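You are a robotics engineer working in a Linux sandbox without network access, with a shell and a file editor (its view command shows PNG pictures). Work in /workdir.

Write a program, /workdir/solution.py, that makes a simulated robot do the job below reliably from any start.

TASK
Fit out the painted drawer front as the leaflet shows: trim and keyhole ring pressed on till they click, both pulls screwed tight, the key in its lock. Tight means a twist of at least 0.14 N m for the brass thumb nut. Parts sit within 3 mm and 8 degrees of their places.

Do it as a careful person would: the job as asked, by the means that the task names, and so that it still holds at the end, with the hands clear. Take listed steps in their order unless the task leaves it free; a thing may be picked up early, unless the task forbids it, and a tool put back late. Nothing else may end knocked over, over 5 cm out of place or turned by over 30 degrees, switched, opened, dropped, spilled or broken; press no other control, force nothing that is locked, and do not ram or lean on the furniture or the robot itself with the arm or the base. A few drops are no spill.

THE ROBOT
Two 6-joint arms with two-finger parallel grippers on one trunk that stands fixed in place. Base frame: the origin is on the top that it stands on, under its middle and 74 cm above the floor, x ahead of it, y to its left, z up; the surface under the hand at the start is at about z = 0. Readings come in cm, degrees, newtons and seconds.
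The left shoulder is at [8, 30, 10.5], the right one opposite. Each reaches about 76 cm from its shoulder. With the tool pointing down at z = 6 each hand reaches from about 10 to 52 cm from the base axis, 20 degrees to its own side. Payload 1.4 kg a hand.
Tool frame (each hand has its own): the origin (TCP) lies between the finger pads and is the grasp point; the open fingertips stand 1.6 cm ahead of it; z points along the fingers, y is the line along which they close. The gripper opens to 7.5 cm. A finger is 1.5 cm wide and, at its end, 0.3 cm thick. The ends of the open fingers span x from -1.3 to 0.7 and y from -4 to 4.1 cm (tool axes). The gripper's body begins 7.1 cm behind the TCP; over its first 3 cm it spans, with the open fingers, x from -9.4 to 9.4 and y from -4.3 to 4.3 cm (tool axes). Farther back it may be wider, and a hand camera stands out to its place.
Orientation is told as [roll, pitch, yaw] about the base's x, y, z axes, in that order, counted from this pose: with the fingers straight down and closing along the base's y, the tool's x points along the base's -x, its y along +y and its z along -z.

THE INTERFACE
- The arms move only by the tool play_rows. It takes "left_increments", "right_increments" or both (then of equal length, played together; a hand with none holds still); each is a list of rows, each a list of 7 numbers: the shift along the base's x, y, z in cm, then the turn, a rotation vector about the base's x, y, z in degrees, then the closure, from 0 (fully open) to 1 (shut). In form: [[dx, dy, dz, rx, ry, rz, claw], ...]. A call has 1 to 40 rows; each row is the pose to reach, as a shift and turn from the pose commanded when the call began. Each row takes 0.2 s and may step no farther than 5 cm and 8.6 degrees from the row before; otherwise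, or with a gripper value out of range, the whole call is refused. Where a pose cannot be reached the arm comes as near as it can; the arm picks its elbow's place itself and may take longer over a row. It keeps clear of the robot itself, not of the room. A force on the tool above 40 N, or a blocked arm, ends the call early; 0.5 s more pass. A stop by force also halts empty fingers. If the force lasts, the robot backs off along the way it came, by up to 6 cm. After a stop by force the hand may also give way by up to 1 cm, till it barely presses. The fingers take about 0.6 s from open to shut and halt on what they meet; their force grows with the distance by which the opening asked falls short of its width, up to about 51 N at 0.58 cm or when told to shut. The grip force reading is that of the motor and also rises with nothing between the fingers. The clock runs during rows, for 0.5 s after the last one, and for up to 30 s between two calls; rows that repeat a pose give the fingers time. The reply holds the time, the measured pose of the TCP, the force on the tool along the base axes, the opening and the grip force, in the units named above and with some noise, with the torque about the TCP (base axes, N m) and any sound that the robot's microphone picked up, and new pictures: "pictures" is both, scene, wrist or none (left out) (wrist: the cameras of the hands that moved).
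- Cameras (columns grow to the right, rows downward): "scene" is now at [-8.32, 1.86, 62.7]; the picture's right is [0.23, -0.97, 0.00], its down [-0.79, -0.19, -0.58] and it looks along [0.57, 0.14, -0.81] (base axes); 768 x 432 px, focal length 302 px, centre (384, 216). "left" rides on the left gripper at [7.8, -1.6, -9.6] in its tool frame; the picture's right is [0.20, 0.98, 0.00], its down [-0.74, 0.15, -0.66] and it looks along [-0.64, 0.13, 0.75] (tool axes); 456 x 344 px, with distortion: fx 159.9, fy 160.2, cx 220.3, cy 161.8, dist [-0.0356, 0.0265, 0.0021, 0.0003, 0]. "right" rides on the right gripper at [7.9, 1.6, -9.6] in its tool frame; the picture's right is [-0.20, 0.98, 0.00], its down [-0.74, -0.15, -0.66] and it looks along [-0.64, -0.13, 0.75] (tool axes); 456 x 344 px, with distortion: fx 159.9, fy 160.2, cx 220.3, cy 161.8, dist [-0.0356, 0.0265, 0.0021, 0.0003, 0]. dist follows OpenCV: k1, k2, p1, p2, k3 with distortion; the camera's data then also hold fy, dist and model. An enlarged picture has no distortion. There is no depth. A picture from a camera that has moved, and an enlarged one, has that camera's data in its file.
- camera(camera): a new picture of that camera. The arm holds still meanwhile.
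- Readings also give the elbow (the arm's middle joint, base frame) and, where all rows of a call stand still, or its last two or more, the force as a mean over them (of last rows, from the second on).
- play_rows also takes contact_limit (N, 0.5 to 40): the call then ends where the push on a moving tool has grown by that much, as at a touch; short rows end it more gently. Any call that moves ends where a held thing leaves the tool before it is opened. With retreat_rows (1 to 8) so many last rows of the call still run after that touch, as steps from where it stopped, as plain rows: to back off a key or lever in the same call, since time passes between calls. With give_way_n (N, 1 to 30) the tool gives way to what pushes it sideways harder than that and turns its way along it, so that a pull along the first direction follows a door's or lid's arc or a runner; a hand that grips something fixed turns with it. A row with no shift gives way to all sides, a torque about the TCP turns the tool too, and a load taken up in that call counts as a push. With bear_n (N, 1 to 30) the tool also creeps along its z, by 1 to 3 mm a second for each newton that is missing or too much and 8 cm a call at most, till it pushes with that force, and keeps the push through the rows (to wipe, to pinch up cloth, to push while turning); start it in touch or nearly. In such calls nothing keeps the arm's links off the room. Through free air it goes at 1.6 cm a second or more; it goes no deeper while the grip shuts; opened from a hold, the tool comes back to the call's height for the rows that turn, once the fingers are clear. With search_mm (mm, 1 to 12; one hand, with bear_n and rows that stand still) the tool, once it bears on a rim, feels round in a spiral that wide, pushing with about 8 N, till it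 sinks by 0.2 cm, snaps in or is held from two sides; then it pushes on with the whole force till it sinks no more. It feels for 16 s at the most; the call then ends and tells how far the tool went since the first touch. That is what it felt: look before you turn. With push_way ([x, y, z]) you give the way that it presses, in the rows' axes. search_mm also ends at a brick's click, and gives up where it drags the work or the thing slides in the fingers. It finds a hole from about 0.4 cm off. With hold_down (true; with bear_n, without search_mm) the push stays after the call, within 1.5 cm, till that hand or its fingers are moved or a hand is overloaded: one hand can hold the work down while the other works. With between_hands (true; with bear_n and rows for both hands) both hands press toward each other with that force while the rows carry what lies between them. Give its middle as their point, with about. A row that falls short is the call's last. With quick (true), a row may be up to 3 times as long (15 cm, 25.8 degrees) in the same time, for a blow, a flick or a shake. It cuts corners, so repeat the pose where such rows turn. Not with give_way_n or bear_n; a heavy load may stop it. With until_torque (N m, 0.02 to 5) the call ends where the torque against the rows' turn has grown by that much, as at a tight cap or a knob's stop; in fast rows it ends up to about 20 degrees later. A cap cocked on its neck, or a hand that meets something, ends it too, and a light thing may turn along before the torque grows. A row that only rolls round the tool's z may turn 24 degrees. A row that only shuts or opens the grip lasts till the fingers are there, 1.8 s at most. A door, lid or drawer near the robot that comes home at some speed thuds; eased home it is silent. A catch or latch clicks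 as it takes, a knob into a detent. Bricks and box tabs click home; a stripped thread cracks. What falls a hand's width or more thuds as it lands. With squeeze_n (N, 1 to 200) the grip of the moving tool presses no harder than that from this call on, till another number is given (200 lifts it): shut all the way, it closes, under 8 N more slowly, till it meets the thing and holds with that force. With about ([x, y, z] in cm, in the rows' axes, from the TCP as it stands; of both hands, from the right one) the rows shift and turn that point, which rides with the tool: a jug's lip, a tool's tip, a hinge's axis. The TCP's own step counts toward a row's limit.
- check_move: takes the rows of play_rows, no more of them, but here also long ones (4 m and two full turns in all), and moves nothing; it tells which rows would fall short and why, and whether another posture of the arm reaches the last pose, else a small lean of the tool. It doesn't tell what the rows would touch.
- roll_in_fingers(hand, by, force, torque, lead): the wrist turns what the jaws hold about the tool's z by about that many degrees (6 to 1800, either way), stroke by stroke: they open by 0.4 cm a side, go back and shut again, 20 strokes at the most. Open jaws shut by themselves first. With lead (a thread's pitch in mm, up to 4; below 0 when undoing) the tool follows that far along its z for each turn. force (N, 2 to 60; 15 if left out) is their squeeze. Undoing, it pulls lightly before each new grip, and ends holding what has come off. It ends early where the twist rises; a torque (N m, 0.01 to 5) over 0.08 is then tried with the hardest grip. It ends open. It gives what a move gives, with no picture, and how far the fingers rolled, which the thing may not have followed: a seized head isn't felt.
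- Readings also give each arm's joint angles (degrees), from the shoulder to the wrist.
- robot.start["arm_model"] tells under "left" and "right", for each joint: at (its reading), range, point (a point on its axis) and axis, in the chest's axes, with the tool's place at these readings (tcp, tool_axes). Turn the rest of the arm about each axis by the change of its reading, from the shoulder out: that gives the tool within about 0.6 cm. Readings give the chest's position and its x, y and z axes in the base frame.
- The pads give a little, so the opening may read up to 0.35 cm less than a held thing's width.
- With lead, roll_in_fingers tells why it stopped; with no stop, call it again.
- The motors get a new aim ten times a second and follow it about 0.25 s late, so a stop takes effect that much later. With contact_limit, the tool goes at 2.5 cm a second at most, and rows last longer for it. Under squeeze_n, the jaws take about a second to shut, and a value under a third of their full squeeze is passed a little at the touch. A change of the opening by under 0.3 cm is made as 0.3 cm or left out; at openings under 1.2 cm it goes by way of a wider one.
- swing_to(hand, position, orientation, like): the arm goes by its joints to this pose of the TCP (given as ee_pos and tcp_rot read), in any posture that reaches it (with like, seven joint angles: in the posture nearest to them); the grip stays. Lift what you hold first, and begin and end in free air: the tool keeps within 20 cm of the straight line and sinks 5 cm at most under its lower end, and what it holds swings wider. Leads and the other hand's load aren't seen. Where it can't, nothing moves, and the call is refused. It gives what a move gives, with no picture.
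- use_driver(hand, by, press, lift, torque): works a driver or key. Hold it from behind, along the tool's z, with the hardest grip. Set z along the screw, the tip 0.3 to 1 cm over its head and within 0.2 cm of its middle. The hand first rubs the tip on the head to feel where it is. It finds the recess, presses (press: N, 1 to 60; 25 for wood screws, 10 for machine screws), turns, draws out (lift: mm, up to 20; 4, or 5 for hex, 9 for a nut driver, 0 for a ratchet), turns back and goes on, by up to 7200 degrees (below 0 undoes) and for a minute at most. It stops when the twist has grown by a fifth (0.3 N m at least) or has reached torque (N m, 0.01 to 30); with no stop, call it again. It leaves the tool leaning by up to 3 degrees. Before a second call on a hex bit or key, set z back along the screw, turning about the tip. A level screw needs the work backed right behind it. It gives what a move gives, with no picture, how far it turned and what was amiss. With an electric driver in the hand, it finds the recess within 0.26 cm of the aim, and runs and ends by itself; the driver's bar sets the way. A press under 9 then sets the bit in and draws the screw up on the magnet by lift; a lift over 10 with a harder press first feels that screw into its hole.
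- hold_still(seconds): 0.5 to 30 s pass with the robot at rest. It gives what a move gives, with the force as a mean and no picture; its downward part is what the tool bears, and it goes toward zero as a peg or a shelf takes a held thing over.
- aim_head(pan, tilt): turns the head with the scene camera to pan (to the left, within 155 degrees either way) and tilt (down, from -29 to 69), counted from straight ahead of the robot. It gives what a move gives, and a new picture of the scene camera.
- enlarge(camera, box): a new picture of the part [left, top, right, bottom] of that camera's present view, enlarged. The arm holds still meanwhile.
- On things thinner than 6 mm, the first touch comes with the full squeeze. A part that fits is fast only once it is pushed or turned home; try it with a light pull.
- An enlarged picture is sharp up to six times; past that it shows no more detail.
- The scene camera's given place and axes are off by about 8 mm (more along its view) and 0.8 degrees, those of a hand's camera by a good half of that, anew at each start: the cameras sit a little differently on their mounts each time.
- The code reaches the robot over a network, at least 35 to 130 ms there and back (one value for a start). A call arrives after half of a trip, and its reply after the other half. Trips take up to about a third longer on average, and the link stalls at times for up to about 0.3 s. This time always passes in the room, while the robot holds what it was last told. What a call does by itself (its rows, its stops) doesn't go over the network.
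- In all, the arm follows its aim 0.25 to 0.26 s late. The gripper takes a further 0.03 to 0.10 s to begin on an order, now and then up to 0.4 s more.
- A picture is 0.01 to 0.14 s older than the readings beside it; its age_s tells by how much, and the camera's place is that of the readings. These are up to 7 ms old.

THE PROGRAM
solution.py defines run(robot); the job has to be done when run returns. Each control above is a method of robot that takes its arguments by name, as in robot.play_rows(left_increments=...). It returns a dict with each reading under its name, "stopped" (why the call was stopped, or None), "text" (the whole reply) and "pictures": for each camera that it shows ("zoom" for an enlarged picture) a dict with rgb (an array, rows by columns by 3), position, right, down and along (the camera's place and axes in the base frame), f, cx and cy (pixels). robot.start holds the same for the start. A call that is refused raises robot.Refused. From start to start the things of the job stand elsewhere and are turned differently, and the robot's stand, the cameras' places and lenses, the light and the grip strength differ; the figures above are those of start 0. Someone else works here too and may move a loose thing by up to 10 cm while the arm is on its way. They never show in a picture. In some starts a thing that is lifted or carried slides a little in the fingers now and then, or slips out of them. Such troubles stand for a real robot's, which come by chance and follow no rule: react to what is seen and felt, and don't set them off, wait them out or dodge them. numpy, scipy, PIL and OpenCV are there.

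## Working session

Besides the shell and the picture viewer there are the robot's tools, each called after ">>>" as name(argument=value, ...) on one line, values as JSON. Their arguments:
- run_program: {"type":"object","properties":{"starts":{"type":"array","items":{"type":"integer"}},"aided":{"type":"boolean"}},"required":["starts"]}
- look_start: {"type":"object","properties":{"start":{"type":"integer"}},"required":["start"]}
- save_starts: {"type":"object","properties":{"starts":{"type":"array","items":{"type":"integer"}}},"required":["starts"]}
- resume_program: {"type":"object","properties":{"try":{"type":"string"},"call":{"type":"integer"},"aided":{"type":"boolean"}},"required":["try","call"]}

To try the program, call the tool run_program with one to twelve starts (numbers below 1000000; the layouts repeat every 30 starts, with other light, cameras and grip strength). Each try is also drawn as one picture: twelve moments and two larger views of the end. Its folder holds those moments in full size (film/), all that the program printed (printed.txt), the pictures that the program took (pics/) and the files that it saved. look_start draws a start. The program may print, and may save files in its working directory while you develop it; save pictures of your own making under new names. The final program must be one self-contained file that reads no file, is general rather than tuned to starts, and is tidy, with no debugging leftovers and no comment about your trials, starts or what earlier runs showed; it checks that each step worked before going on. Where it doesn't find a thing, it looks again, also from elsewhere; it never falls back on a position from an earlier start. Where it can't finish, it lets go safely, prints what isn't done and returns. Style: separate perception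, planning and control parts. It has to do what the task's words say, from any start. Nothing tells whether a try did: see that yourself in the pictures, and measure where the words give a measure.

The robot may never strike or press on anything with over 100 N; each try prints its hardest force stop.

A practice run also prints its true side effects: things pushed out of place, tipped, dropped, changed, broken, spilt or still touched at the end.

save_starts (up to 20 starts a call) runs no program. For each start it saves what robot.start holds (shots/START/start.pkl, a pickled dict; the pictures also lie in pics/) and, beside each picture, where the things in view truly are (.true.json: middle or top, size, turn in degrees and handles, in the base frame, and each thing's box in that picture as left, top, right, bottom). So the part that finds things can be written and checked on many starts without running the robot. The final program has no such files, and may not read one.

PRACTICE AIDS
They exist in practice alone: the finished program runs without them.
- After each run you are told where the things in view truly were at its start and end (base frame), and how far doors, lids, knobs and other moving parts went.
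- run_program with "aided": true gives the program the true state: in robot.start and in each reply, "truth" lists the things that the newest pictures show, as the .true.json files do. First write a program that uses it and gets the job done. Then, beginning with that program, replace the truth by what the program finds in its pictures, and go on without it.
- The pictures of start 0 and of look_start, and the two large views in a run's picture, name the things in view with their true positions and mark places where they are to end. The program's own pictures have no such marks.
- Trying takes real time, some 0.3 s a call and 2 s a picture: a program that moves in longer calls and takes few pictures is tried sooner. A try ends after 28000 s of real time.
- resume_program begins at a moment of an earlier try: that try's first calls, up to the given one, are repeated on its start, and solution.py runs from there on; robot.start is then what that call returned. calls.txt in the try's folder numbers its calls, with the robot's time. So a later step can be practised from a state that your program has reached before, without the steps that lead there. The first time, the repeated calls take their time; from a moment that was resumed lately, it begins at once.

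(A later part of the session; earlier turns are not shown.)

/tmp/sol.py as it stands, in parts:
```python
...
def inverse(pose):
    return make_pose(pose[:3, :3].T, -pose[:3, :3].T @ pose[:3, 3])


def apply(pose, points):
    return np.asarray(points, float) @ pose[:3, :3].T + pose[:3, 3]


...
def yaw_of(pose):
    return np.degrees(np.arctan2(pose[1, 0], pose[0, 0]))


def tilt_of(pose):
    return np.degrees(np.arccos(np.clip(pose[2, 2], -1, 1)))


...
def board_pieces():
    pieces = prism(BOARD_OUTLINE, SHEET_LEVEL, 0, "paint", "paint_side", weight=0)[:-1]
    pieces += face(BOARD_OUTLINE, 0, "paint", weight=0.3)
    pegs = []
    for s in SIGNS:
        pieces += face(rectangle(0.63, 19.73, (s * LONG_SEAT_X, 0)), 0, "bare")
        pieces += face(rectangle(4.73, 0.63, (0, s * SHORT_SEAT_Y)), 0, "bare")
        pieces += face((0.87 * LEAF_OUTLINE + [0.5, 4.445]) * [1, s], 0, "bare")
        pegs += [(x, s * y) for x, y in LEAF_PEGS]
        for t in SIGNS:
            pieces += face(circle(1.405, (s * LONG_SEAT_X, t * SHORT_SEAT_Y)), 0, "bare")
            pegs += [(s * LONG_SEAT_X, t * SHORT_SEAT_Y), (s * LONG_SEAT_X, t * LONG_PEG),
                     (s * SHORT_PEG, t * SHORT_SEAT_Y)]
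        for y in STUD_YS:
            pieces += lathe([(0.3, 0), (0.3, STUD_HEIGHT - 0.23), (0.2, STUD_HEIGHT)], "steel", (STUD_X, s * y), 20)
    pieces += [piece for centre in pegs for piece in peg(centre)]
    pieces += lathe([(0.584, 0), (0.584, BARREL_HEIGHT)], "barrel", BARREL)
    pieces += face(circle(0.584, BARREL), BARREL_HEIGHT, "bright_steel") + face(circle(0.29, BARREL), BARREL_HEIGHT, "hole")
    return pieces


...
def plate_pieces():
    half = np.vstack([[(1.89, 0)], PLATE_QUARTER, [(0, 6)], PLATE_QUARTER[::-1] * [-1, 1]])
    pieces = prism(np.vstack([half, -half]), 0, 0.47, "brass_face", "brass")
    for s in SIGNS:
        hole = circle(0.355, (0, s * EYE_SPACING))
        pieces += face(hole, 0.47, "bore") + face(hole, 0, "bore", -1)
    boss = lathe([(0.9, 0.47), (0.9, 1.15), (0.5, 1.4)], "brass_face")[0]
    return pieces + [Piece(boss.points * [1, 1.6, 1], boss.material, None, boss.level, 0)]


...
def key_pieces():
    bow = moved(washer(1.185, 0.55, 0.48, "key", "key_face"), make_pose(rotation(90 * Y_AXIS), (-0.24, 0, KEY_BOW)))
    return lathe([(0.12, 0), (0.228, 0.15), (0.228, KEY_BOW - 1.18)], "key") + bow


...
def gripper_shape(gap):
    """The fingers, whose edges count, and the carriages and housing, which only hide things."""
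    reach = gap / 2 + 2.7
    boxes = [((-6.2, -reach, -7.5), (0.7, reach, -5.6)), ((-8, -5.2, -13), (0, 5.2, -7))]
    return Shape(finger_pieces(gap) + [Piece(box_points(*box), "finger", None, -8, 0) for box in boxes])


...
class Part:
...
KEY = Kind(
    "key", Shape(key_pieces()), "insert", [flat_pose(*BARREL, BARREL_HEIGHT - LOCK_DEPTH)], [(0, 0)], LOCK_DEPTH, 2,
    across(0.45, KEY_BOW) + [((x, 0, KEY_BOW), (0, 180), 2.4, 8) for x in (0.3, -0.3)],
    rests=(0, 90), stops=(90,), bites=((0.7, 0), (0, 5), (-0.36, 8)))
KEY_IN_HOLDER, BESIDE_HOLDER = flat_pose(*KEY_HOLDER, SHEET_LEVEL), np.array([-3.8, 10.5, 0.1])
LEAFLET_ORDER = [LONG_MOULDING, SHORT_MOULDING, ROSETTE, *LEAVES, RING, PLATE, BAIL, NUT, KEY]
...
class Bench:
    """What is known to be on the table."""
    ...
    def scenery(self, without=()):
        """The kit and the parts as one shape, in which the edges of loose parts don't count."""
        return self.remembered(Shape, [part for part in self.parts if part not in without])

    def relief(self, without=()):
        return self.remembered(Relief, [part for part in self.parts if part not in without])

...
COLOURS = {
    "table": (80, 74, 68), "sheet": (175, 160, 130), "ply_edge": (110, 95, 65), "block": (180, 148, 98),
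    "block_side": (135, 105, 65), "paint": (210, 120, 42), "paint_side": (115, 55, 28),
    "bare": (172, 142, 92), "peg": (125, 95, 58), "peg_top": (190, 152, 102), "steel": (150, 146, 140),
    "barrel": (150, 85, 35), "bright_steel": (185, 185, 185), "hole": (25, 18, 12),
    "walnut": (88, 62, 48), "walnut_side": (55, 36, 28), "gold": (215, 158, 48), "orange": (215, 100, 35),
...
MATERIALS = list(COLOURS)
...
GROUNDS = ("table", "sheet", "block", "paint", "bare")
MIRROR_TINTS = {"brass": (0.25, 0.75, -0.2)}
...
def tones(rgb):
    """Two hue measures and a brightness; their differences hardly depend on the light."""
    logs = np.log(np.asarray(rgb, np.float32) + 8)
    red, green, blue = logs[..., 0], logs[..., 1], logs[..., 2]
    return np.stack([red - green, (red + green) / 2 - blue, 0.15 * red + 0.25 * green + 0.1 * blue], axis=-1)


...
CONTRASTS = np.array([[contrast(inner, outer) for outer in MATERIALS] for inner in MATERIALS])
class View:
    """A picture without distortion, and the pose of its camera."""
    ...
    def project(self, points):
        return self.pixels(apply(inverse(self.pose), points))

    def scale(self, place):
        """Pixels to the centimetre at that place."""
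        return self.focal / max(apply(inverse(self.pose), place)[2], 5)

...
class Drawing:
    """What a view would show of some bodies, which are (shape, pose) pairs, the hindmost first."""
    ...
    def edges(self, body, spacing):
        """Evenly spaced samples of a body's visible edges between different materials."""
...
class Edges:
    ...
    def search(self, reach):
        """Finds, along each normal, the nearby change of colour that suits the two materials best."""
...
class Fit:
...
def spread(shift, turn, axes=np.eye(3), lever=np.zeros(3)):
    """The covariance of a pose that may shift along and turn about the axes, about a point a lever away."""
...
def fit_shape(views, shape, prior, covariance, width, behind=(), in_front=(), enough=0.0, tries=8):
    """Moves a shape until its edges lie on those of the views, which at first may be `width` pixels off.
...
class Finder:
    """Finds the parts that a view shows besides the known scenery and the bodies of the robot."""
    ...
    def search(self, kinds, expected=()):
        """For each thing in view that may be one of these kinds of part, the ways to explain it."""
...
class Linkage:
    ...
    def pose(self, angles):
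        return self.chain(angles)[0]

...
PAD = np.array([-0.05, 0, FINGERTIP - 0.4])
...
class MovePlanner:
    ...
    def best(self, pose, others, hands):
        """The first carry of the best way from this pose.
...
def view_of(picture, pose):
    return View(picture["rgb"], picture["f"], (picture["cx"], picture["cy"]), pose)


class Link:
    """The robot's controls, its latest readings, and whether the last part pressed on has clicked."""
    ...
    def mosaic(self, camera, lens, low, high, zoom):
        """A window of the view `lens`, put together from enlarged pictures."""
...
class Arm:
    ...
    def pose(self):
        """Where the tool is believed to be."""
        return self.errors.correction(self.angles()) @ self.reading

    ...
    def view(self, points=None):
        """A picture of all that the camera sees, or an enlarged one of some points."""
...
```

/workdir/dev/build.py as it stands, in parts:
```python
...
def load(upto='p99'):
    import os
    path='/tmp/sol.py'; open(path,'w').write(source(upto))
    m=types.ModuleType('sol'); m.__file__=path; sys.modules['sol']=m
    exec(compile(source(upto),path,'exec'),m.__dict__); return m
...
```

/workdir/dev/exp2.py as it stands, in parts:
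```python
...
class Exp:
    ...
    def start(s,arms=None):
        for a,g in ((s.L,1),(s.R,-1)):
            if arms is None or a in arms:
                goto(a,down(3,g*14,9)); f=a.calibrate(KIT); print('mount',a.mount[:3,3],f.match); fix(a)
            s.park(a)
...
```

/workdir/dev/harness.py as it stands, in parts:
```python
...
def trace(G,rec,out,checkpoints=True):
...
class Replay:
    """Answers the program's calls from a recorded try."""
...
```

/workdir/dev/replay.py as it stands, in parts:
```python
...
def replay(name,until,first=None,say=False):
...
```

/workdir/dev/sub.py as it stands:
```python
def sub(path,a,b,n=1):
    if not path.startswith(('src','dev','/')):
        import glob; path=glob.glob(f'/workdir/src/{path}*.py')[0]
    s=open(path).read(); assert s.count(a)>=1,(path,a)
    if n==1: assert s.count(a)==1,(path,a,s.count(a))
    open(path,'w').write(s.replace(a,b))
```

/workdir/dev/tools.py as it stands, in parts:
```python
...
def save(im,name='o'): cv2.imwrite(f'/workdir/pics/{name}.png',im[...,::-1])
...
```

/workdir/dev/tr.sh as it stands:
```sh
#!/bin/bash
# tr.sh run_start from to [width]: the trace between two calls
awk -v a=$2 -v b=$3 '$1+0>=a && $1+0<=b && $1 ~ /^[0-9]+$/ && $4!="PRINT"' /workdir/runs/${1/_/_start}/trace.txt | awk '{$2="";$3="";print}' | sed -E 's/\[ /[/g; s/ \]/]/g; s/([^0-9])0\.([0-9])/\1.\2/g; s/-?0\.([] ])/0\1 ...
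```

```bash
cd /workdir; cat dev/replay.py; sed -n 150,200p dev/harness.py; cat dev/sub.py; dev/tr.sh 021_5 140 215 190 | cut -c1-200 | head -60
```

```text
"""replay(run_start, until): replays from the last checkpoint; returns job and the list of looks."""
import sys,os; sys.path.insert(0,'/workdir/dev')
from hd import *
import harness, sol
G=vars(sol); LOOKS_=[]; CUR={}
_look=sol.Hand.look
def look(s,points=None):
    v=_look(s,points); LOOKS_.append(dict(n=CUR['r'].n,views=v,hand=s,tool=s.arm.pose(),gap=s.arm.gap(),scenery=s.bench.scenery(),held=s.held,grip=s.grip,first=s.first_grip,parts=[(p.kind,p.pose.copy(),p.seat is not None) for p in s.bench.parts])); return v
sol.Hand.look=look
_watch=sol.Hand.watch
def watch(s,goal=None):
    r=_watch(s,goal); LOOKS_[-1].update(grip=s.grip,goal=goal); return r
sol.Hand.watch=watch
def replay(name,until,first=None,say=False):
    folder='/workdir/runs/'+name.replace('_','_start'); LOOKS_.clear()
    n=max(int(f.split('job_')[1][:-4]) for f in glob.glob(folder+'/job_*.pkl') if int(f.split('job_')[1][:-4])<=(first or until))
    r=CUR['r']=harness.Replay(folder,n,until); job=harness.thaw(G,f'{folder}/job_{n}.pkl',r)
    line=[l for l in open(folder+'/trace.txt') if l.split()[:1]==[str(n)] and '=====' in l][-1]
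    kind=next(k for k in LEAFLET_ORDER if '= '+k.name in line)
    sol.print=lambda *a: None
    try: job.fit_one(kind)
    except (harness.Done,Unfinished): pass
    return job,{l['n']:l for l in LOOKS_}
def draw(l,which=-1,scale=1,loose=False,extra=(),size=None):
    v=l['views'][which]; k=scale; im=cv2.resize(v.rgb,None,fx=k,fy=k,interpolation=cv2.INTER_CUBIC)
    B=[(l['scenery'],np.eye(4))]+([(l['held'].kind.shape,l['tool']@l['grip'])] if l['held'] else [])+list(extra)+[(gripper_shape(l['gap']),l['tool'])]
    d=Drawing(v,B)
    for i,c in zip(range(len(B)),[(0,255,255)]+[(0,255,0)]*(len(B)-2)+[(255,0,255)]):
        e=d.edges(i,4./k*1.5)
        if e is not None:
            for p in e.pixels*k: im[int(p[1]),int(p[0])]=c
    cv2.putText(im,str(l['n']),(4,16),0,.55,(255,255,255),2)
    return im if size is None else cv2.resize(im,size,interpolation=cv2.INTER_AREA)
def sheet(ims,cols):
    while len(ims)%cols: ims.append(0*ims[0])
    save(np.vstack([np.hstack(ims[i:i+cols]) for i in range(0,len(ims),cols)]))
                job.withdraw(); print('left:',left)
            G['Job'].run=some
        try:
            if resume: thaw(G,f'/workdir/runs/{resume[0]}/job_{resume[1]}.pkl',rec).run()
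            else: real(rec)
        except Done: say('CUT OFF'); print('cut off')
        except Exception:
            say(traceback.format_exc()); print(traceback.format_exc()[-500:])
        print('setbacks',count[0],'t %.0f'%rec.t,'calls',rec.n,'cpu %.0f rss %.0f'%(time.process_time(),resource.getrusage(0).ru_maxrss/1e3))
    G['run']=run
class Done(BaseException): pass
class Replay:
    """Answers the program's calls from a recorded try."""
    class Refused(Exception): pass
    def __init__(s,folder,n=0,until=10**9):
        s.folder=folder; L=read_log(folder); s.start=L[0][3]; s.log={e[0]:e for e in L}; s.n=n; s.t=0; s.until=until
    def __getattr__(s,name):
        def g(**k):
            s.n+=1
            if s.n>s.until or s.n not in s.log: raise Done
            _,n,k0,o=s.log[s.n]
            if n!=name: print('diverged',s.n,n,name); raise Done
            if 'refused' in o: raise s.Refused(o['refused'])
            o=dict(o,text=''); s.t=o.get('t',s.t)
            o['pictures']={c:dict(p,rgb=cv2.imread(picture_files(s.folder)[s.n])[...,::-1].copy()) for c,p in o['pictures'].items()}
            return o
        return g
def sub(path,a,b,n=1):
    if not path.startswith(('src','dev','/')):
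        import glob; path=glob.glob(f'/workdir/src/{path}*.py')[0]
    s=open(path).read(); assert s.count(a)>=1,(path,a)
    if n==1: assert s.count(a)==1,(path,a,s.count(a))
    open(path,'w').write(s.replace(a,b))
141 watch loc[-.01 0 .04 -.11 .04 -.14] m.98 dH [-.04 0 0 .39 .33 .02] m.97/.00/.00
142 travel left [.38 .67 5.24] y-74 l23 miss [.12 .19 .75] 4s
144 watch loc[-.14 -.09 -.07 .2 -.34 .04] m.92 dH [0 -.02 -.02 .07 .1 -.03] m.98/.00/.00 err [0 .21 3.31 .07 -.22 .39]
147 watch loc[-.04 -.05 -.05 .11 -.14 0] m.89 dH [.01 -.01 0 -.08 -.02 0] m.95/.00/.00 err [.01 .04 .63 .78 .29 .11]
148 sink [.04 -.06 .19 .63 .26 .18] F[2.7 -4.8 1.6] M[.02 .02 .03] gap2.44 g54.3 s[0 .05 .02]
149 wriggle [-.02 -.04 -.08 -.38 -.11 -.2] F[1.4 -.9 1.] M[.02 .03 -.03] gap2.44 g54.3 s[.03 .1 -.5]
151 watch loc[-.02 -.03 .02 0 -.05 .01] m.89 dH [.01 -.01 -.01 -.05 -.05 0] m.93/.00/.00 err [0 -.06 .11 .28 .06 -.05]
156 HEARD snap
156 press 31 clicked True [.06 .11 -.42] F[-1.5 4. 13.9] M[.13 .03 .02] gap2.44 g53.9 s[.03 -.01 -5.08]
158 set_gap 3.38 [.31 .44 1.87] y-75 l23 F[-.7 .8 -1.] M[-.03 .03 0] gap3.45 g.1 s[.05 .03 .03]
161 measure loc[-.06 .01 -.04 .15 -.09 .05] m.90 -> keyhole ring [.4 -.01 .01] y-74 t0 q.93 d [0 -.01 .01 -.21 .08 1.19]
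161 ===== key cpu 20 rss 228
161 plan key [20.3 -38.5 -2.] y0 t0 q1.00 right cost 4.1 take [20.3 -38.46 2.95] y90 l15 -> seat [.4 0 -1.2] y0 t0 [.4 .04 3.75] y90 l15 .1s
162 travel left [-3.95 66.88 17.] y40 l24 miss [.07 .05 -.17] 8s
163 travel right [20.36 -38.44 7.89] y89 l15 miss [0 .05 .11] 5s
165 measure loc[-.16 -.07 -.17 -.05 .3 -.1] m.85 -> key [20.37 -38.51 -2.03] y-1 t0 q.66 d [.07 -.01 -.03 .04 -.13 -.96]
165 survey:
165 plan key [20.37 -38.51 -2.03] y-1 t0 q.66 right cost 1.8 take [20.36 -38.47 2.92] y89 l15 -> seat [.4 0 -1.2] y0 t0 [.4 .04 3.75] y90 l15 .1s
168 measure loc[-.08 -.03 -.07 .06 .12 -.05] m.83 -> key [20.38 -38.5 -2.07] y-1 t0 q.59 d [.01 .01 -.04 -.06 -.05 -.05]
170 descend True miss [-.03 -.09 .11] F[.7 -.2 .5] M[.02 .06 .03] gap1.82 g.1 s[0 0 0]
171 set_gap .00 [20.3 -38.53 2.85] y89 l15 F[.8 0 .3] M[-.01 -.03 .01] gap.44 g54.2 s[.04 -.01 .14]
174 watch loc[-.05 -.04 -.12 .01 .2 .02] m.83 dH [.03 .36 .22 5.02 -.79 -.08] m.42/.69/.00
175 travel right [.69 .47 7.16] y91 l20 miss [.17 .26 -.47] 5s
177 watch loc[.13 .03 -.11 -.17 -.2 -.18] m.91 dH [-.01 .02 -.01 .07 .09 .01] m.88/.00/.00 err [.47 .63 3.51 .6 .07 -.07]
180 watch loc[-.01 .03 .02 -.02 -.07 0] m.89 dH [-.16 -.1 -.26 3.14 -.69 -.52] m.23/.55/.00 err [-.4 -.16 2.33 3.26 -.48 -.68]
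183 watch loc[-.03 .03 -.02 -.06 -.02 .02] m.89 dH [0 0 0 0 0 0] m.07/.31/.39 err [.01 -.03 2.45 .09 -.28 -.2]
186 watch loc[.02 -.03 0 -.02 -.01 -.04] m.89 dH [0 0 0 0 0 0] m.06/.26/.40 err [.01 -.01 2.37 -.02 -.13 .01]
189 watch loc[0 .02 -.01 .02 .02 .01] m.89 dH [0 0 0 0 0 0] m.06/.28/.40 err [-.04 -.04 2.26 -.09 -.04 .07]
192 watch loc[.01 0 -.02 -.02 -.01 .03] m.89 dH [0 0 0 0 0 0] m.05/.30/.39 err [.05 .06 2.47 -.18 .05 .06]
195 watch loc[-.02 .05 -.01 .02 .01 .07] m.89 dH [0 0 0 0 0 0] m.04/.28/.40 err [.01 0 2.21 -.12 .08 .05]
196 sink [-.09 -.02 1.91 0 .01 .06] F[-.9 .9 5.8] M[.09 .03 -.03] gap.44 g53.8 s[.04 -.05 -.49]
197 wriggle [-.05 -.09 -.01 .3 -.72 .25] F[-.4 1.5 6.3] M[.07 .01 -.01] gap.44 g54.1 s[.09 .04 -1.07]
199 watch loc[-.02 .03 .06 0 -.07 .1] m.88 dH [0 0 0 0 0 0] m.07/.27/.45 err [.01 0 1.95 .31 -.82 .39]
199 heed [0 0 0 0 0 0]
203 watch loc[.01 0 -.05 -.04 .02 -.02] m.91 dH [0 0 0 0 0 0] m.05/.10/.31 err [.18 .11 2.32 -.39 .03 .17]
206 watch loc[.04 -.06 .02 -.07 -.08 -.09] m.90 dH [0 0 0 0 0 0] m.07/.24/.29 err [0 -.09 2.27 -.4 .32 -.16]
209 watch loc[-.03 .06 -.01 .06 .05 .06] m.90 dH [0 0 0 0 0 0] m.06/.28/.41 err [-.06 0 2.29 .46 .11 -.19]
212 watch loc[0 -.03 0 -.01 0 -.08] m.90 dH [0 0 0 0 0 0] m.07/.27/.36 err [-.04 -.01 2.36 .31 -.05 -.18]
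215 watch loc[.04 -.04 .01 -.01 -.02 -.11] m.90 dH [0 0 0 0 0 0] m.06/.28/.40 err [0 .03 2.34 .1 .17 -.24]
```

```bash
cd /workdir/dev; diff -rq ../src ../src_021; grep -n "===== key" ../runs/021_start{0,4,5}/trace.txt | cut -c1-70; for s in 0 4 5; do tail -1 ../runs/021_start$s/trace.txt | cut -c1-60; done
cat > t.py <<'EOF'
from replay import *
import pickle
D={}
for name in ('021_0','021_4','021_5'):
    n=int([l for l in open('/workdir/runs/'+name.replace('_','_start')+'/trace.txt') if '===== key' in l][0].split()[0])
    j,L=replay(name,460,n)
    for k,l in L.items():
        D[name,k]=dict(views=[(v.rgb,v.focal,v.centre,v.pose) for v in l['views']],tool=l['tool'],gap=l['gap'],held=bool(l['held']),grip=l['grip'],first=l['first'],goal=l.get('goal'),parts=[(a.name,b,c) for a,b,c in l['parts']])
    print(name,[(k,int(bool(l['held']))) for k,l in L.items()][:70])
pickle.dump(D,open('/workdir/pics/keylooks.pkl','wb'))
EOF
python3 t.py 2>&1 | tail -8 | cut -c1-900
```

```text
../runs/021_start0/trace.txt:76:  83     81   134 ===== keyhole ring c
../runs/021_start0/trace.txt:98: 119    115   194 ===== key cpu 15 rss
../runs/021_start4/trace.txt:59:  36     33    51 ===== keyhole ring c
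../runs/021_start4/trace.txt:93: 104    113   225 ===== key cpu 16 rss
../runs/021_start5/trace.txt:131: 128    118   172 ===== keyhole ring 
../runs/021_start5/trace.txt:151: 161    151   227 ===== key cpu 20 rs
 523    424   576  travel right [ -4.07 -51.74  17.6 ] y-42 
 794    800  1280  travel right [ -3.57 -71.07  17.31] y-48 
 706    639   899  travel right [ -3.64 -31.75  17.68] y-44 
021_0 [(87, 0), (90, 0), (95, 1), (98, 1), (101, 1), (104, 1), (107, 1), (111, 1), (119, 0)]
021_4 [(39, 0), (42, 0), (48, 1), (51, 1), (54, 1), (57, 1), (60, 1), (63, 1), (66, 1), (69, 1), (73, 1), (76, 1), (80, 1), (83, 1), (86, 1), (89, 1), (93, 1), (104, 0)]
021_5 [(132, 0), (135, 0), (141, 1), (144, 1), (147, 1), (151, 1), (161, 0)]
```

```bash
cd /workdir/dev; sed -i "s/if '===== key' in l/if '===== key ' in l/" t.py; python3 t.py 2>&1 | tail -8 | cut -c1-1000
```

```text
021_0 [(123, 0), (126, 0), (131, 1), (134, 1), (137, 1), (140, 1), (143, 1), (147, 1), (151, 1), (154, 1), (157, 1), (161, 1), (164, 1), (167, 1), (170, 1), (173, 1), (177, 1), (186, 0), (194, 0), (206, 0), (212, 0), (218, 0), (224, 0), (230, 0), (238, 0), (244, 0), (250, 0), (256, 0), (262, 0), (268, 0), (274, 0), (280, 0), (286, 0), (294, 0), (302, 0), (314, 0), (320, 0), (326, 0), (332, 0), (340, 0), (346, 0), (352, 0), (358, 0), (364, 0), (370, 0), (376, 0), (382, 0), (388, 0), (394, 0), (402, 0), (410, 0), (422, 0), (428, 0), (434, 0), (440, 0), (448, 0), (454, 0), (460, 0)]
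021_4 [(108, 0), (111, 0), (114, 0), (119, 1), (122, 1), (125, 1), (128, 1), (131, 1), (134, 1), (137, 1), (141, 1), (145, 1), (148, 1), (151, 1), (154, 1), (157, 1), (161, 1), (165, 1), (169, 1), (173, 1), (176, 1), (179, 1), (183, 1), (187, 1), (190, 1), (193, 1), (196, 1), (199, 1), (202, 1), (205, 1), (209, 1), (213, 1), (216, 1), (220, 1), (224, 1), (228, 1), (242, 0), (248, 0), (251, 0), (258, 1), (261, 1), (264, 1), (267, 1), (270, 1), (273, 1), (276, 1), (279, 1), (283, 1), (287, 1), (290, 1), (293, 1), (296, 1), (299, 1), (302, 1), (306, 1), (310, 1), (313, 1), (316, 1), (319, 1), (322, 1), (325, 1), (329, 1), (333, 1), (336, 1), (339, 1), (342, 1), (345, 1), (348, 1), (352, 1), (356, 1)]
021_5 [(165, 0), (168, 0), (174, 1), (177, 1), (180, 1), (183, 1), (186, 1), (189, 1), (192, 1), (195, 1), (199, 1), (203, 1), (206, 1), (209, 1), (212, 1), (215, 1), (218, 1), (222, 1), (226, 1), (229, 1), (232, 1), (235, 1), (238, 1), (241, 1), (245, 1), (249, 1), (252, 1), (255, 1), (258, 1), (261, 1), (264, 1), (268, 1), (272, 1), (275, 1), (278, 1), (281, 1), (284, 1), (287, 1), (291, 1), (295, 1), (298, 1), (301, 1), (304, 1), (307, 1), (310, 1), (313, 1), (317, 1), (321, 1), (324, 1), (327, 1), (330, 1), (333, 1), (336, 1), (340, 1), (345, 1), (354, 0), (361, 0), (368, 0), (382, 0), (388, 0), (394, 0), (400, 0), (406, 0), (412, 0), (419, 0), (426, 0), (432, 0), (438, 0), (445, 0), (451, 0)]
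```

```bash
cd /workdir/dev; cat > keyset.py <<'EOF'
from hd import *
import pickle, sol
D=pickle.load(open('/workdir/pics/keylooks.pkl','rb'))
KINDS={k.name:k for k in LEAFLET_ORDER}
def get(name,n):
    l=dict(D[name,n]); l['views']=[View(*v) for v in l['views']]; l['n']=n
    b=Bench(); b.parts=[Part(KINDS[a],p,1.0,1.0,np.eye(4) if s else None) for a,p,s in l['parts']]; l['bench']=b; l['scenery']=b.scenery(); return l
def crop(l,pose,k=1.0,size=(300,330),outline=True,which=-1):
    v=l['views'][which]; im=v.rgb.copy()
    if outline:
        e=Drawing(v,[(l['scenery'],np.eye(4)),(KEY.shape,pose),(gripper_shape(l['gap']),l['tool'])]).edges(1,5)
        if e is not None:
            for p in e.pixels: im[int(p[1]),int(p[0])]=(0,255,0)
    c=v.project(apply(pose,np.array([0,0,2.3]))); w=np.array(size)/k
    M=np.array([[k,0,size[0]/2-k*c[0]],[0,k,size[1]/2-k*c[1]]]); im=cv2.warpAffine(im,M,size,flags=cv2.INTER_CUBIC)
    cv2.putText(im,str(l['n']),(4,16),0,.55,(255,255,255),2); return im
def sheet(ims,cols):
    while len(ims)%cols: ims.append(0*ims[0])
    save(np.vstack([np.hstack(ims[i:i+cols]) for i in range(0,len(ims),cols)]))
EOF
cat > t.py <<'EOF'
from keyset import *
ims=[]
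for name,ns in (('021_0',(131,134,143,147,154)),('021_4',(119,122,137,141,228)),('021_5',(174,177,180,195,199))):
    for n in ns:
        l=get(name,n); ims.append(crop(l,l['tool']@l['grip'],1.25))
sheet(ims,5)
EOF
python3 t.py
```

```text
(no output)
```

View /workdir/pics/o.png

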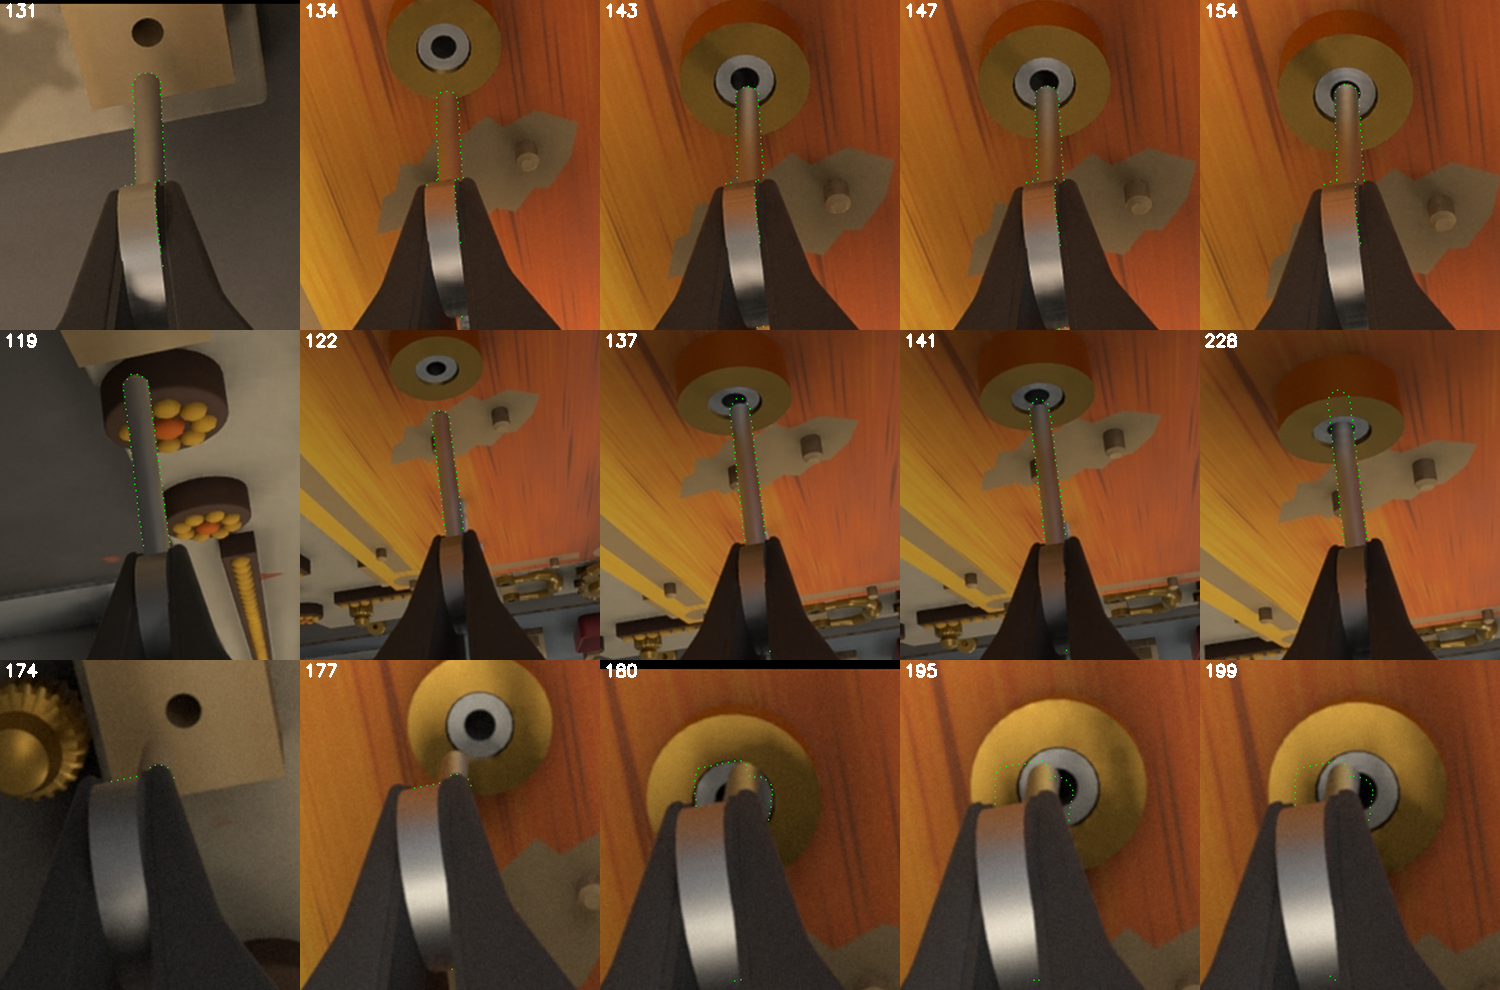

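```bash
cd /workdir; python3 - <<'EOF'
import sys; sys.path.insert(0,'dev')
from sub import sub
sub('p30','''    match: float = 0.0

''','''    match: float = 0.0      # the share of the model's edge samples that the pictures bear out
    samples: float = 0.0

    def outdoes(self, other):
        """Whether clearly more edges speak for this fit; one that hides the shape matches well with few."""
        gain = (self.match - 0.25) * self.samples - (other.match - 0.25) * other.samples
        return self.match > 0.5 and gain > max(0.12 * other.samples, 6)

''')
sub('p30','return Fit(pose, np.linalg.inv(normal), match)','return Fit(pose, np.linalg.inv(normal), match, counted.sum())')
sub('p80','best = slid if slid.match > max(best.match + 0.12, 0.5) else best','best = slid if slid.outdoes(best) else best')
EOF
cd dev; cat > t.py <<'EOF'
from keyset import *
import sol
def fit_grip(l,grip,looseness,tries):
    tool=l['tool']; views=l['views']
    slides = spread(np.array([0.3, 0.1, 0.3]), np.array([1.5, 5, 1.5]), tool[:3, :3], tool[:3, :3] @ (PAD - grip[:3, 3]))
    width = (0.15 + 0.35 * looseness) * views[-1].scale(apply(tool, PAD))
    return fit_shape(views, KEY.shape, tool @ grip, looseness ** 2 * slides, width,[(l['scenery'], np.eye(4))], [(gripper_shape(l['gap']),tool)], enough=0.75, tries=tries)
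C0=sol.CONTRASTS.copy(); ki=[MATERIALS.index(m) for m in('key','key_face')]
sets={'021_0':(131,134,137,140,143,147,151,154,157,161,164,170),'021_4':(119,122,125,128,131,137,141,145,154,161,179,196,205)}
Ls={name:[get(name,n) for n in ns] for name,ns in sets.items()}
for variant in ('old','agnostic','dark'):
    sol.CONTRASTS[:]=C0
    if variant=='agnostic': sol.CONTRASTS[ki]=0
    if variant=='dark':
        for g in GROUNDS+('brass_face','brass','bright_steel'): sol.CONTRASTS[ki,MATERIALS.index(g)]=(0.05,0.12,0.15) if g!='table' else 0
    for name,L in Ls.items():
        g0=L[0]['grip']; F=[fit_grip(l,g0,0.3,1) for l in L]
        print(variant,name,'m',np.array([f.match for f in F]),'n %.0f'%np.mean([f.samples for f in F]))
        tips=np.array([(inverse(l['tool'])@f.pose)[:3,3] for l,f in zip(L,F)])
        print('    tip x',tips[:,0],'\n    tip y',tips[:,1])
EOF
python3 t.py
```

```text
old 021_0 m [0.829 0.655 0.516 0.522 0.465 0.48  0.361 0.445 0.415 0.449 0.534 0.571] n 107
    tip x [0.506 0.526 0.527 0.533 0.525 0.522 0.54  0.537 0.534 0.521 0.534 0.525] 
    tip y [0.031 0.011 0.021 0.009 0.022 0.024 0.02  0.017 0.023 0.016 0.017 0.02 ]
old 021_4 m [0.805 0.838 0.654 0.644 0.789 0.669 0.701 0.673 0.712 0.615 0.652 0.749 0.767] n 116
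    tip x [2.599 2.592 2.523 2.556 2.573 2.582 2.561 2.576 2.534 2.564 2.588 2.593 2.586] 
    tip y [0.004 0.013 0.01  0.005 0.007 0.01  0.01  0.011 0.008 0.016 0.016 0.013 0.01 ]
agnostic 021_0 m [0.829 0.824 0.852 0.785 0.789 0.732 0.889 0.845 0.78  0.967 0.961 0.966] n 107
    tip x [0.506 0.523 0.523 0.534 0.521 0.529 0.504 0.53  0.535 0.516 0.533 0.522] 
    tip y [0.031 0.014 0.017 0.008 0.022 0.022 0.009 0.011 0.017 0.014 0.017 0.019]
agnostic 021_4 m [0.818 0.87  0.733 0.803 0.865 0.827 0.793 0.803 0.732 0.812 0.808 0.826 0.882] n 116
    tip x [2.601 2.582 2.553 2.639 2.572 2.544 2.54  2.543 2.529 2.611 2.549 2.649 2.584] 
    tip y [0.003 0.01  0.009 0.007 0.005 0.002 0.005 0.003 0.005 0.016 0.011 0.019 0.004]
dark 021_0 m [0.813 0.403 0.553 0.623 0.571 0.601 0.38  0.46  0.53  0.29  0.435 0.383] n 108
    tip x [0.496 0.537 0.546 0.539 0.539 0.54  0.554 0.529 0.535 0.714 0.524 0.535] 
    tip y [ 0.029  0.015  0.019 -0.004  0.021  0.009  0.014  0.01   0.013  0.035  0.016  0.023]
dark 021_4 m [0.758 0.699 0.522 0.645 0.773 0.656 0.667 0.671 0.676 0.583 0.654 0.707 0.727] n 116
    tip x [2.6   2.58  2.512 2.553 2.583 2.574 2.551 2.551 2.57  2.578 2.574 2.567 2.59 ] 
    tip y [ 0.004  0.014  0.003 -0.01   0.    -0.003  0.007  0.003  0.007  0.003  0.007  0.005  0.003]
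```

```bash
cd /workdir; python3 - <<'EOF'
import sys; sys.path.insert(0,'dev')
from sub import sub
sub('p30','''    if inner in MIRROR_TINTS and outer in GROUNDS:
        return -np.array(MIRROR_TINTS[inner])
    change = tones(COLOURS[outer]) - tones(COLOURS[inner])
    return 0 * change if np.linalg.norm(change) < 0.45 and (inner in SHINY or outer in SHINY) else change
''','''    if inner == "brass" and outer in GROUNDS:
        return -BRASS_TINT
    change = tones(COLOURS[outer]) - tones(COLOURS[inner])
    unsure = inner in MIRRORING or np.linalg.norm(change) < 0.45 and (inner in SHINY or outer in SHINY)
    return 0 * change if unsure else change
''')
sub('p30','''SHINY = ("brass", "brass_face", "bore", "steel", "key", "key_face", "barrel")''','''MIRRORING = ("key", "key_face")
SHINY = (*MIRRORING, "brass", "brass_face", "bore", "steel", "barrel")''')
sub('p30','''MIRROR_TINTS = {"brass": (0.25, 0.75, -0.2)}''','''BRASS_TINT = np.array([0.25, 0.75, -0.2])''')
EOF
grep -n "MIRROR_TINTS" src/*.py dev/*.py; dev/tr.sh 021_0 177 232 130 | grep -v "^ *lost\|survey" | head -30; dev/tr.sh 021_5 345 402 130 | grep -v "^ *lost\|survey" | head -24;  dev/tr.sh 021_4 436 480 130 | grep -v "^ *lost\|survey" | head -24
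```

```text
177 watch loc[-.1 -.12 .05 .07 -.05 .31] m.96 dH [-.03 0 0 .03 .34 -.14] m.92/.00/.00 err [-.36 -.19 3.09 -.51 1.14 .72]
182 set_gap 1.25 [15.85 -26.77 3.] y-87 l7 F[1.3 -.3 -.1] M[.02 .01 -.01] gap1.23 g.1 s[.06 -.03 .01]
183 plan key [16.41 -27.89 -1.73] y-2 t1 q1.00 right cost 1.7 take [16.52 -27.74 3.21] y-91 l8 -> seat [.4 0 -1.2] y180 t0 [.4 -.1
184 travel right [16.55 -27.79 8.67] y-92 l8 miss [.01 -.1 .48] 1s
186 measure loc[0 -.16 .05 .34 -.07 .01] m.96 -> key [16.87 -28.04 -1.74] y-7 t0 q.18 d [.46 -.15 -.01 .85 -.76 -5.01]
190 SETBACK the key isn't where it was seen
190 BACK OFF right F[1.2 .2 0] M[.01 -.04 .04] gap1.85 g.1 s[-.05 -.07 .01]
191 set_gap 2.85 [16.64 -27.98 8.67] y-92 l8 F[0 .2 1.3] M[-.01 0 -.02] gap2.83 g.1 s[-.09 .03 .05]
192 search_near [16.6 -27.88 0]
193 travel right [12.45 -27.87 11.17] y-0 l19 miss [.13 -.11 -.09] 4s
194 LOOSEN
194 look loc[-.13 -.38 .47 1.47 -.44 .17] m.67/.80
199 travel right [-4.24 -52.15 17.73] y-43 l26 miss [.03 .04 .08] 4s
204 overview m.92 [1524 615]
204 search_near [15. -28. -2.]
205 travel right [13.03 -27.8 9.82] y0 l11 miss [-.27 .17 .06] 5s
206 look loc[.07 .27 -.13 -.07 .3 .34] m.78
210 search_near [17. -41. -2.]
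211 travel right [14.92 -41.18 9.77] y-0 l10 miss [.03 -.08 -.09] 3s
212 look loc[-.04 .2 -.13 -.17 .37 .66] m.96
216 search_near [21. -12. -2.]
217 travel right [17.35 -14.26 9.47] y30 l20 miss [.02 0 .11] 4s
218 look loc[.3 -.16 -.29 -.61 -.24 -.4] m.98
222 search_near [2. -42. -2.]
223 travel right [.5 -40.73 9.97] y-30 l10 miss [.24 .1 -.04] 4s
224 look loc[0 .14 -.18 -.05 .25 .31] m.89
228 search_near [0 -12. -2.]
229 travel right [-2.06 -13.23 9.9] y29 l10 miss [-.3 -.16 .02] 4s
230 look loc[-.03 .37 -.14 -.28 -.03 .05] m.91
345 watch loc[-.03 -.01 .04 .15 -.02 .02] m.87 dH [-.04 .31 -.13 -2.85 -1.49 -.59] m.07/.57/.00 err [-.52 .38 3.06 -2.06 -.86 -1.0
350 set_gap 1.24 [17.2 -28.09 3.36] y91 l21 F[-.1 .2 -.4] M[-.01 0 -.04] gap1.24 g.1 s[-.1 -.04 -.07]
351 plan key [16.58 -28. -2.] y-1 t0 q1.00 right cost .7 take [16.58 -28.05 2.95] y89 l0 -> seat [.4 0 -1.2] y0 t0 [.4 -.05 3.75] 
352 travel right [16.74 -27.95 8.37] y89 l1 miss [.14 .06 .44] 2s
354 measure loc[-.01 0 .09 -.2 -.01 .14] m.83 -> key [16.61 -28.64 -2.02] y-5 t4 q.37 d [.03 -.64 -.02 .79 -3.72 -3.86]
358 plan key [16.99 -28.86 -2.] y-5 t4 q.52 right cost 2.3 take [16.62 -29.01 2.94] y85 l4 -> seat [.4 0 -1.2] y0 t0 [.4 -.05 3.75
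361 measure loc[-.03 .02 0 -.2 .15 .1] m.83 -> key [16.93 -28.87 -2.02] y-14 t10 q.32 d [-.06 -.01 -.02 -1.61 -5.69 -9.25]
363 descend True miss [.07 .01 .12] F[-.8 -.4 -.3] M[0 .02 -.02] gap1.84 g.0 s[0 0 0]
364 set_gap .00 [16.72 -29. 2.92] y85 l5 F[.4 .3 .8] M[-.04 .02 .03] gap.0 g38.5 s[-.02 0 .14]
364 SETBACK the fingers have missed the key
364 BACK OFF right F[.4 .3 .8] M[-.04 .02 .03] gap.0 g38.5 s[-.02 0 .14]
365 set_gap 1.00 [16.72 -28.99 2.92] y85 l5 F[-.5 .1 0] M[-.02 -.03 -.04] gap.99 g.0 s[-.02 -.01 .14]
366 search_near [16.72 -29. 0]
367 travel right [13.15 -26.75 11.41] y-30 l20 miss [.03 .18 .13] 5s
368 look loc[.02 .05 .1 0 -.11 .15] m.95
373 travel right [-3.49 -31.84 17.74] y-44 l26 miss [.21 -.34 .26] 3s
380 overview m.92 [1332 975]
380 search_near [15. -28. -2.]
381 travel right [13.21 -26.81 9.7] y-30 l10 miss [-.15 .23 -.02] 4s
382 look loc[-.04 -.06 .07 .06 -.08 -.1] m.92
386 search_near [17. -41. -2.]
387 travel right [13.2 -38.67 9.28] y-30 l19 miss [-.19 .18 .07] 3s
388 look loc[0 -.03 .05 .01 -.08 .06] m.95
392 search_near [21. -12. -2.]
436 measure loc[.13 -.02 0 -.02 -.37 -.14] m.89 -> key [-.5 .68 -1.04] y-0 t11 q.47 d [-.68 .38 .01 -.49 5.95 -1.32]
440 plan key [-.48 .85 -1.04] y0 t11 q.63 left cost 4.7 take [.44 .75 3.82] y90 l11 -> seat [.4 0 -1.2] y180 t0 [.4 .05 3.75] y-90
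443 measure loc[.04 .01 .03 -.04 -.24 .09] m.91 -> key [-.7 1.19 -1.03] y-0 t17 q.58 d [-.22 .34 .01 -3.75 6.32 .52]
445 descend True miss [-.11 -.05 .07] F[-1.7 -.1 -.5] M[.03 .02 -.01] gap1.82 g.1 s[0 0 0]
446 set_gap .00 [.65 1.4 3.76] y91 l18 F[0 0 .2] M[.02 -.02 .01] gap.0 g41.7 s[-.02 -.04 .01]
446 SETBACK the fingers have missed the key
446 BACK OFF left F[0 0 .2] M[.02 -.02 .01] gap.0 g41.7 s[-.02 -.04 .01]
447 set_gap 1.00 [.64 1.35 3.75] y91 l18 F[-1.4 .4 .4] M[.01 .03 0] gap1.01 g.1 s[-.01 .01 .02]
448 search_near [.65 1.4 0]
449 travel left [-1.29 2.42 12.01] y-30 l9 miss [-.07 -.05 .19] 5s
450 look loc[-.06 -.04 -.04 .33 .1 .14] m.93
455 travel left [-3.61 27.02 16.88] y44 l23 miss [.09 -.21 -.19] 5s
462 overview m.89 [1206 906]
462 search_near [0 12. -2.]
463 travel left [-2.09 12.09 10.06] y1 l10 miss [-.03 .09 .24] 5s
464 look loc[-.04 -.09 -.01 .01 .08 .14] m.90
468 search_near [0 -12. -2.]
469 travel left [-1.84 -10.81 9.78] y-30 l10 miss [-.13 .13 -.03] 4s
470 look loc[0 .09 -.11 .36 .16 .17] m.93
474 search_near [-13. 12. -2.]
475 travel left [-3.56 27.13 16.92] y45 l23 miss [.16 -.08 -.17] 6s
477 travel right [-12.94 3.91 6.86] y89 l39 miss [.08 -.17 .35] 10s
478 look loc[0 .12 -.33 -.13 -.47 .03] m.81
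```

```bash
cd /workdir; python3 - <<'EOF'
import sys; sys.path.insert(0,'dev')
from sub import sub
sub('p35','''def in_holder(kind, pose):
    return kind is KEY and np.linalg.norm(pose[:3, 3] - KEY_IN_HOLDER[:3, 3]) < 1
''','''def is_upright_key(kind, pose):
    return kind is KEY and tilt_of(pose) < 45


def in_socket(kind, pose, sockets=(KEY_IN_HOLDER, *KEY.seats)):
    """Whether this is the key in its holder or its lock, the only places where it can stand."""
    return is_upright_key(kind, pose) and any(np.linalg.norm((pose - socket)[:2, 3]) < 0.8 for socket in sockets)


def in_holder(kind, pose):
    return in_socket(kind, pose, [KEY_IN_HOLDER])
''')
sub('p35','''        width = 0.7 * self.view.scale(pose[:3, 3])
''','''        if is_upright_key(kind, pose) and not in_socket(kind, pose):
            return Part(kind, pose, 0.0)
        width = 0.7 * self.view.scale(pose[:3, 3])
''')
sub('p35','shift, tilt = (0.1, 1) if in_holder(kind, pose) else','shift, tilt = (0.1, 1) if in_socket(kind, pose) else')
EOF
cd dev; cat > t.py <<'EOF'
from keyset import *
import harness, time
ims=[]
for name,side,ns in (('021_0','right',(194,206)),('021_5','right',(368,382)),('021_4','left',(450,464))):
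    folder='/workdir/runs/'+name.replace('_','_start')
    r=harness.Replay(folder,0); lens=view_of(r.start['pictures'][side],np.eye(4))
    for n in ns:
        r.n=n; link=Link(r); v=link.mosaic(side,lens,np.zeros(2,int),lens.size,2)
        if (name,n) not in D: continue
        l=get(name,n); v.pose=l['views'][0].pose; b=l['bench']; robot=[(gripper_shape(l['gap']),l['tool'])]
        t=time.time(); f=Finder(v,b.scenery(),b.relief(),robot); things=f.search([KEY])
        print(name,n,'%.1fs'%(time.time()-t),[[(p.pose[:3,3].round(1),round(yaw_of(p.pose)),round(tilt_of(p.pose)),round(p.quality,2)) for p in th[:2]] for th in things])
        im=v.rgb.copy()
        for th in things:
            e=Drawing(v,[(KEY.shape,th[0].pose)]).edges(0,4)
            for p in e.pixels: im[int(p[1]),int(p[0])]=(0,255,0)
        ims.append(cv2.resize(im,(730,550),interpolation=cv2.INTER_AREA))
sheet(ims,3)
EOF
python3 t.py
```

```text
021_0 194 0.4s [[(array([ 16.1, -25.8,  -1.7]), -10, 89, np.float64(0.57)), (array([ 15.2, -25.7,  -0.5]), 115, 93, np.float64(0.56))]]
021_0 206 0.4s [[(array([ 16.7, -25.6,  -1.7]), -21, 89, np.float64(0.59)), (array([ 21.1, -26.8,  -1.8]), 136, 90, np.float64(0.34))]]
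021_5 368 0.3s []
021_5 382 0.3s []
021_4 450 0.5s [[(array([34.9, 15.2, -3.2]), 151, 88, np.float64(0.56)), (array([27.2, 13.3, -3.2]), -174, 93, np.float64(0.37))], [(array([30.7, 20.2, -3.1]), 179, 89, np.float64(0.52)), (array([28. , 12.2, -3.1]), -65, 92, np.float64(0.48))], [(array([33.2, 29.7, -3.1]), 21, 91, np.float64(0.56)), (array([31.8, 27.9, -3.1]), 9, 86, np.float64(0.45))], [(array([31.8, 27.5, -3.2]), -11, 90, np.float64(0.36))]]
```

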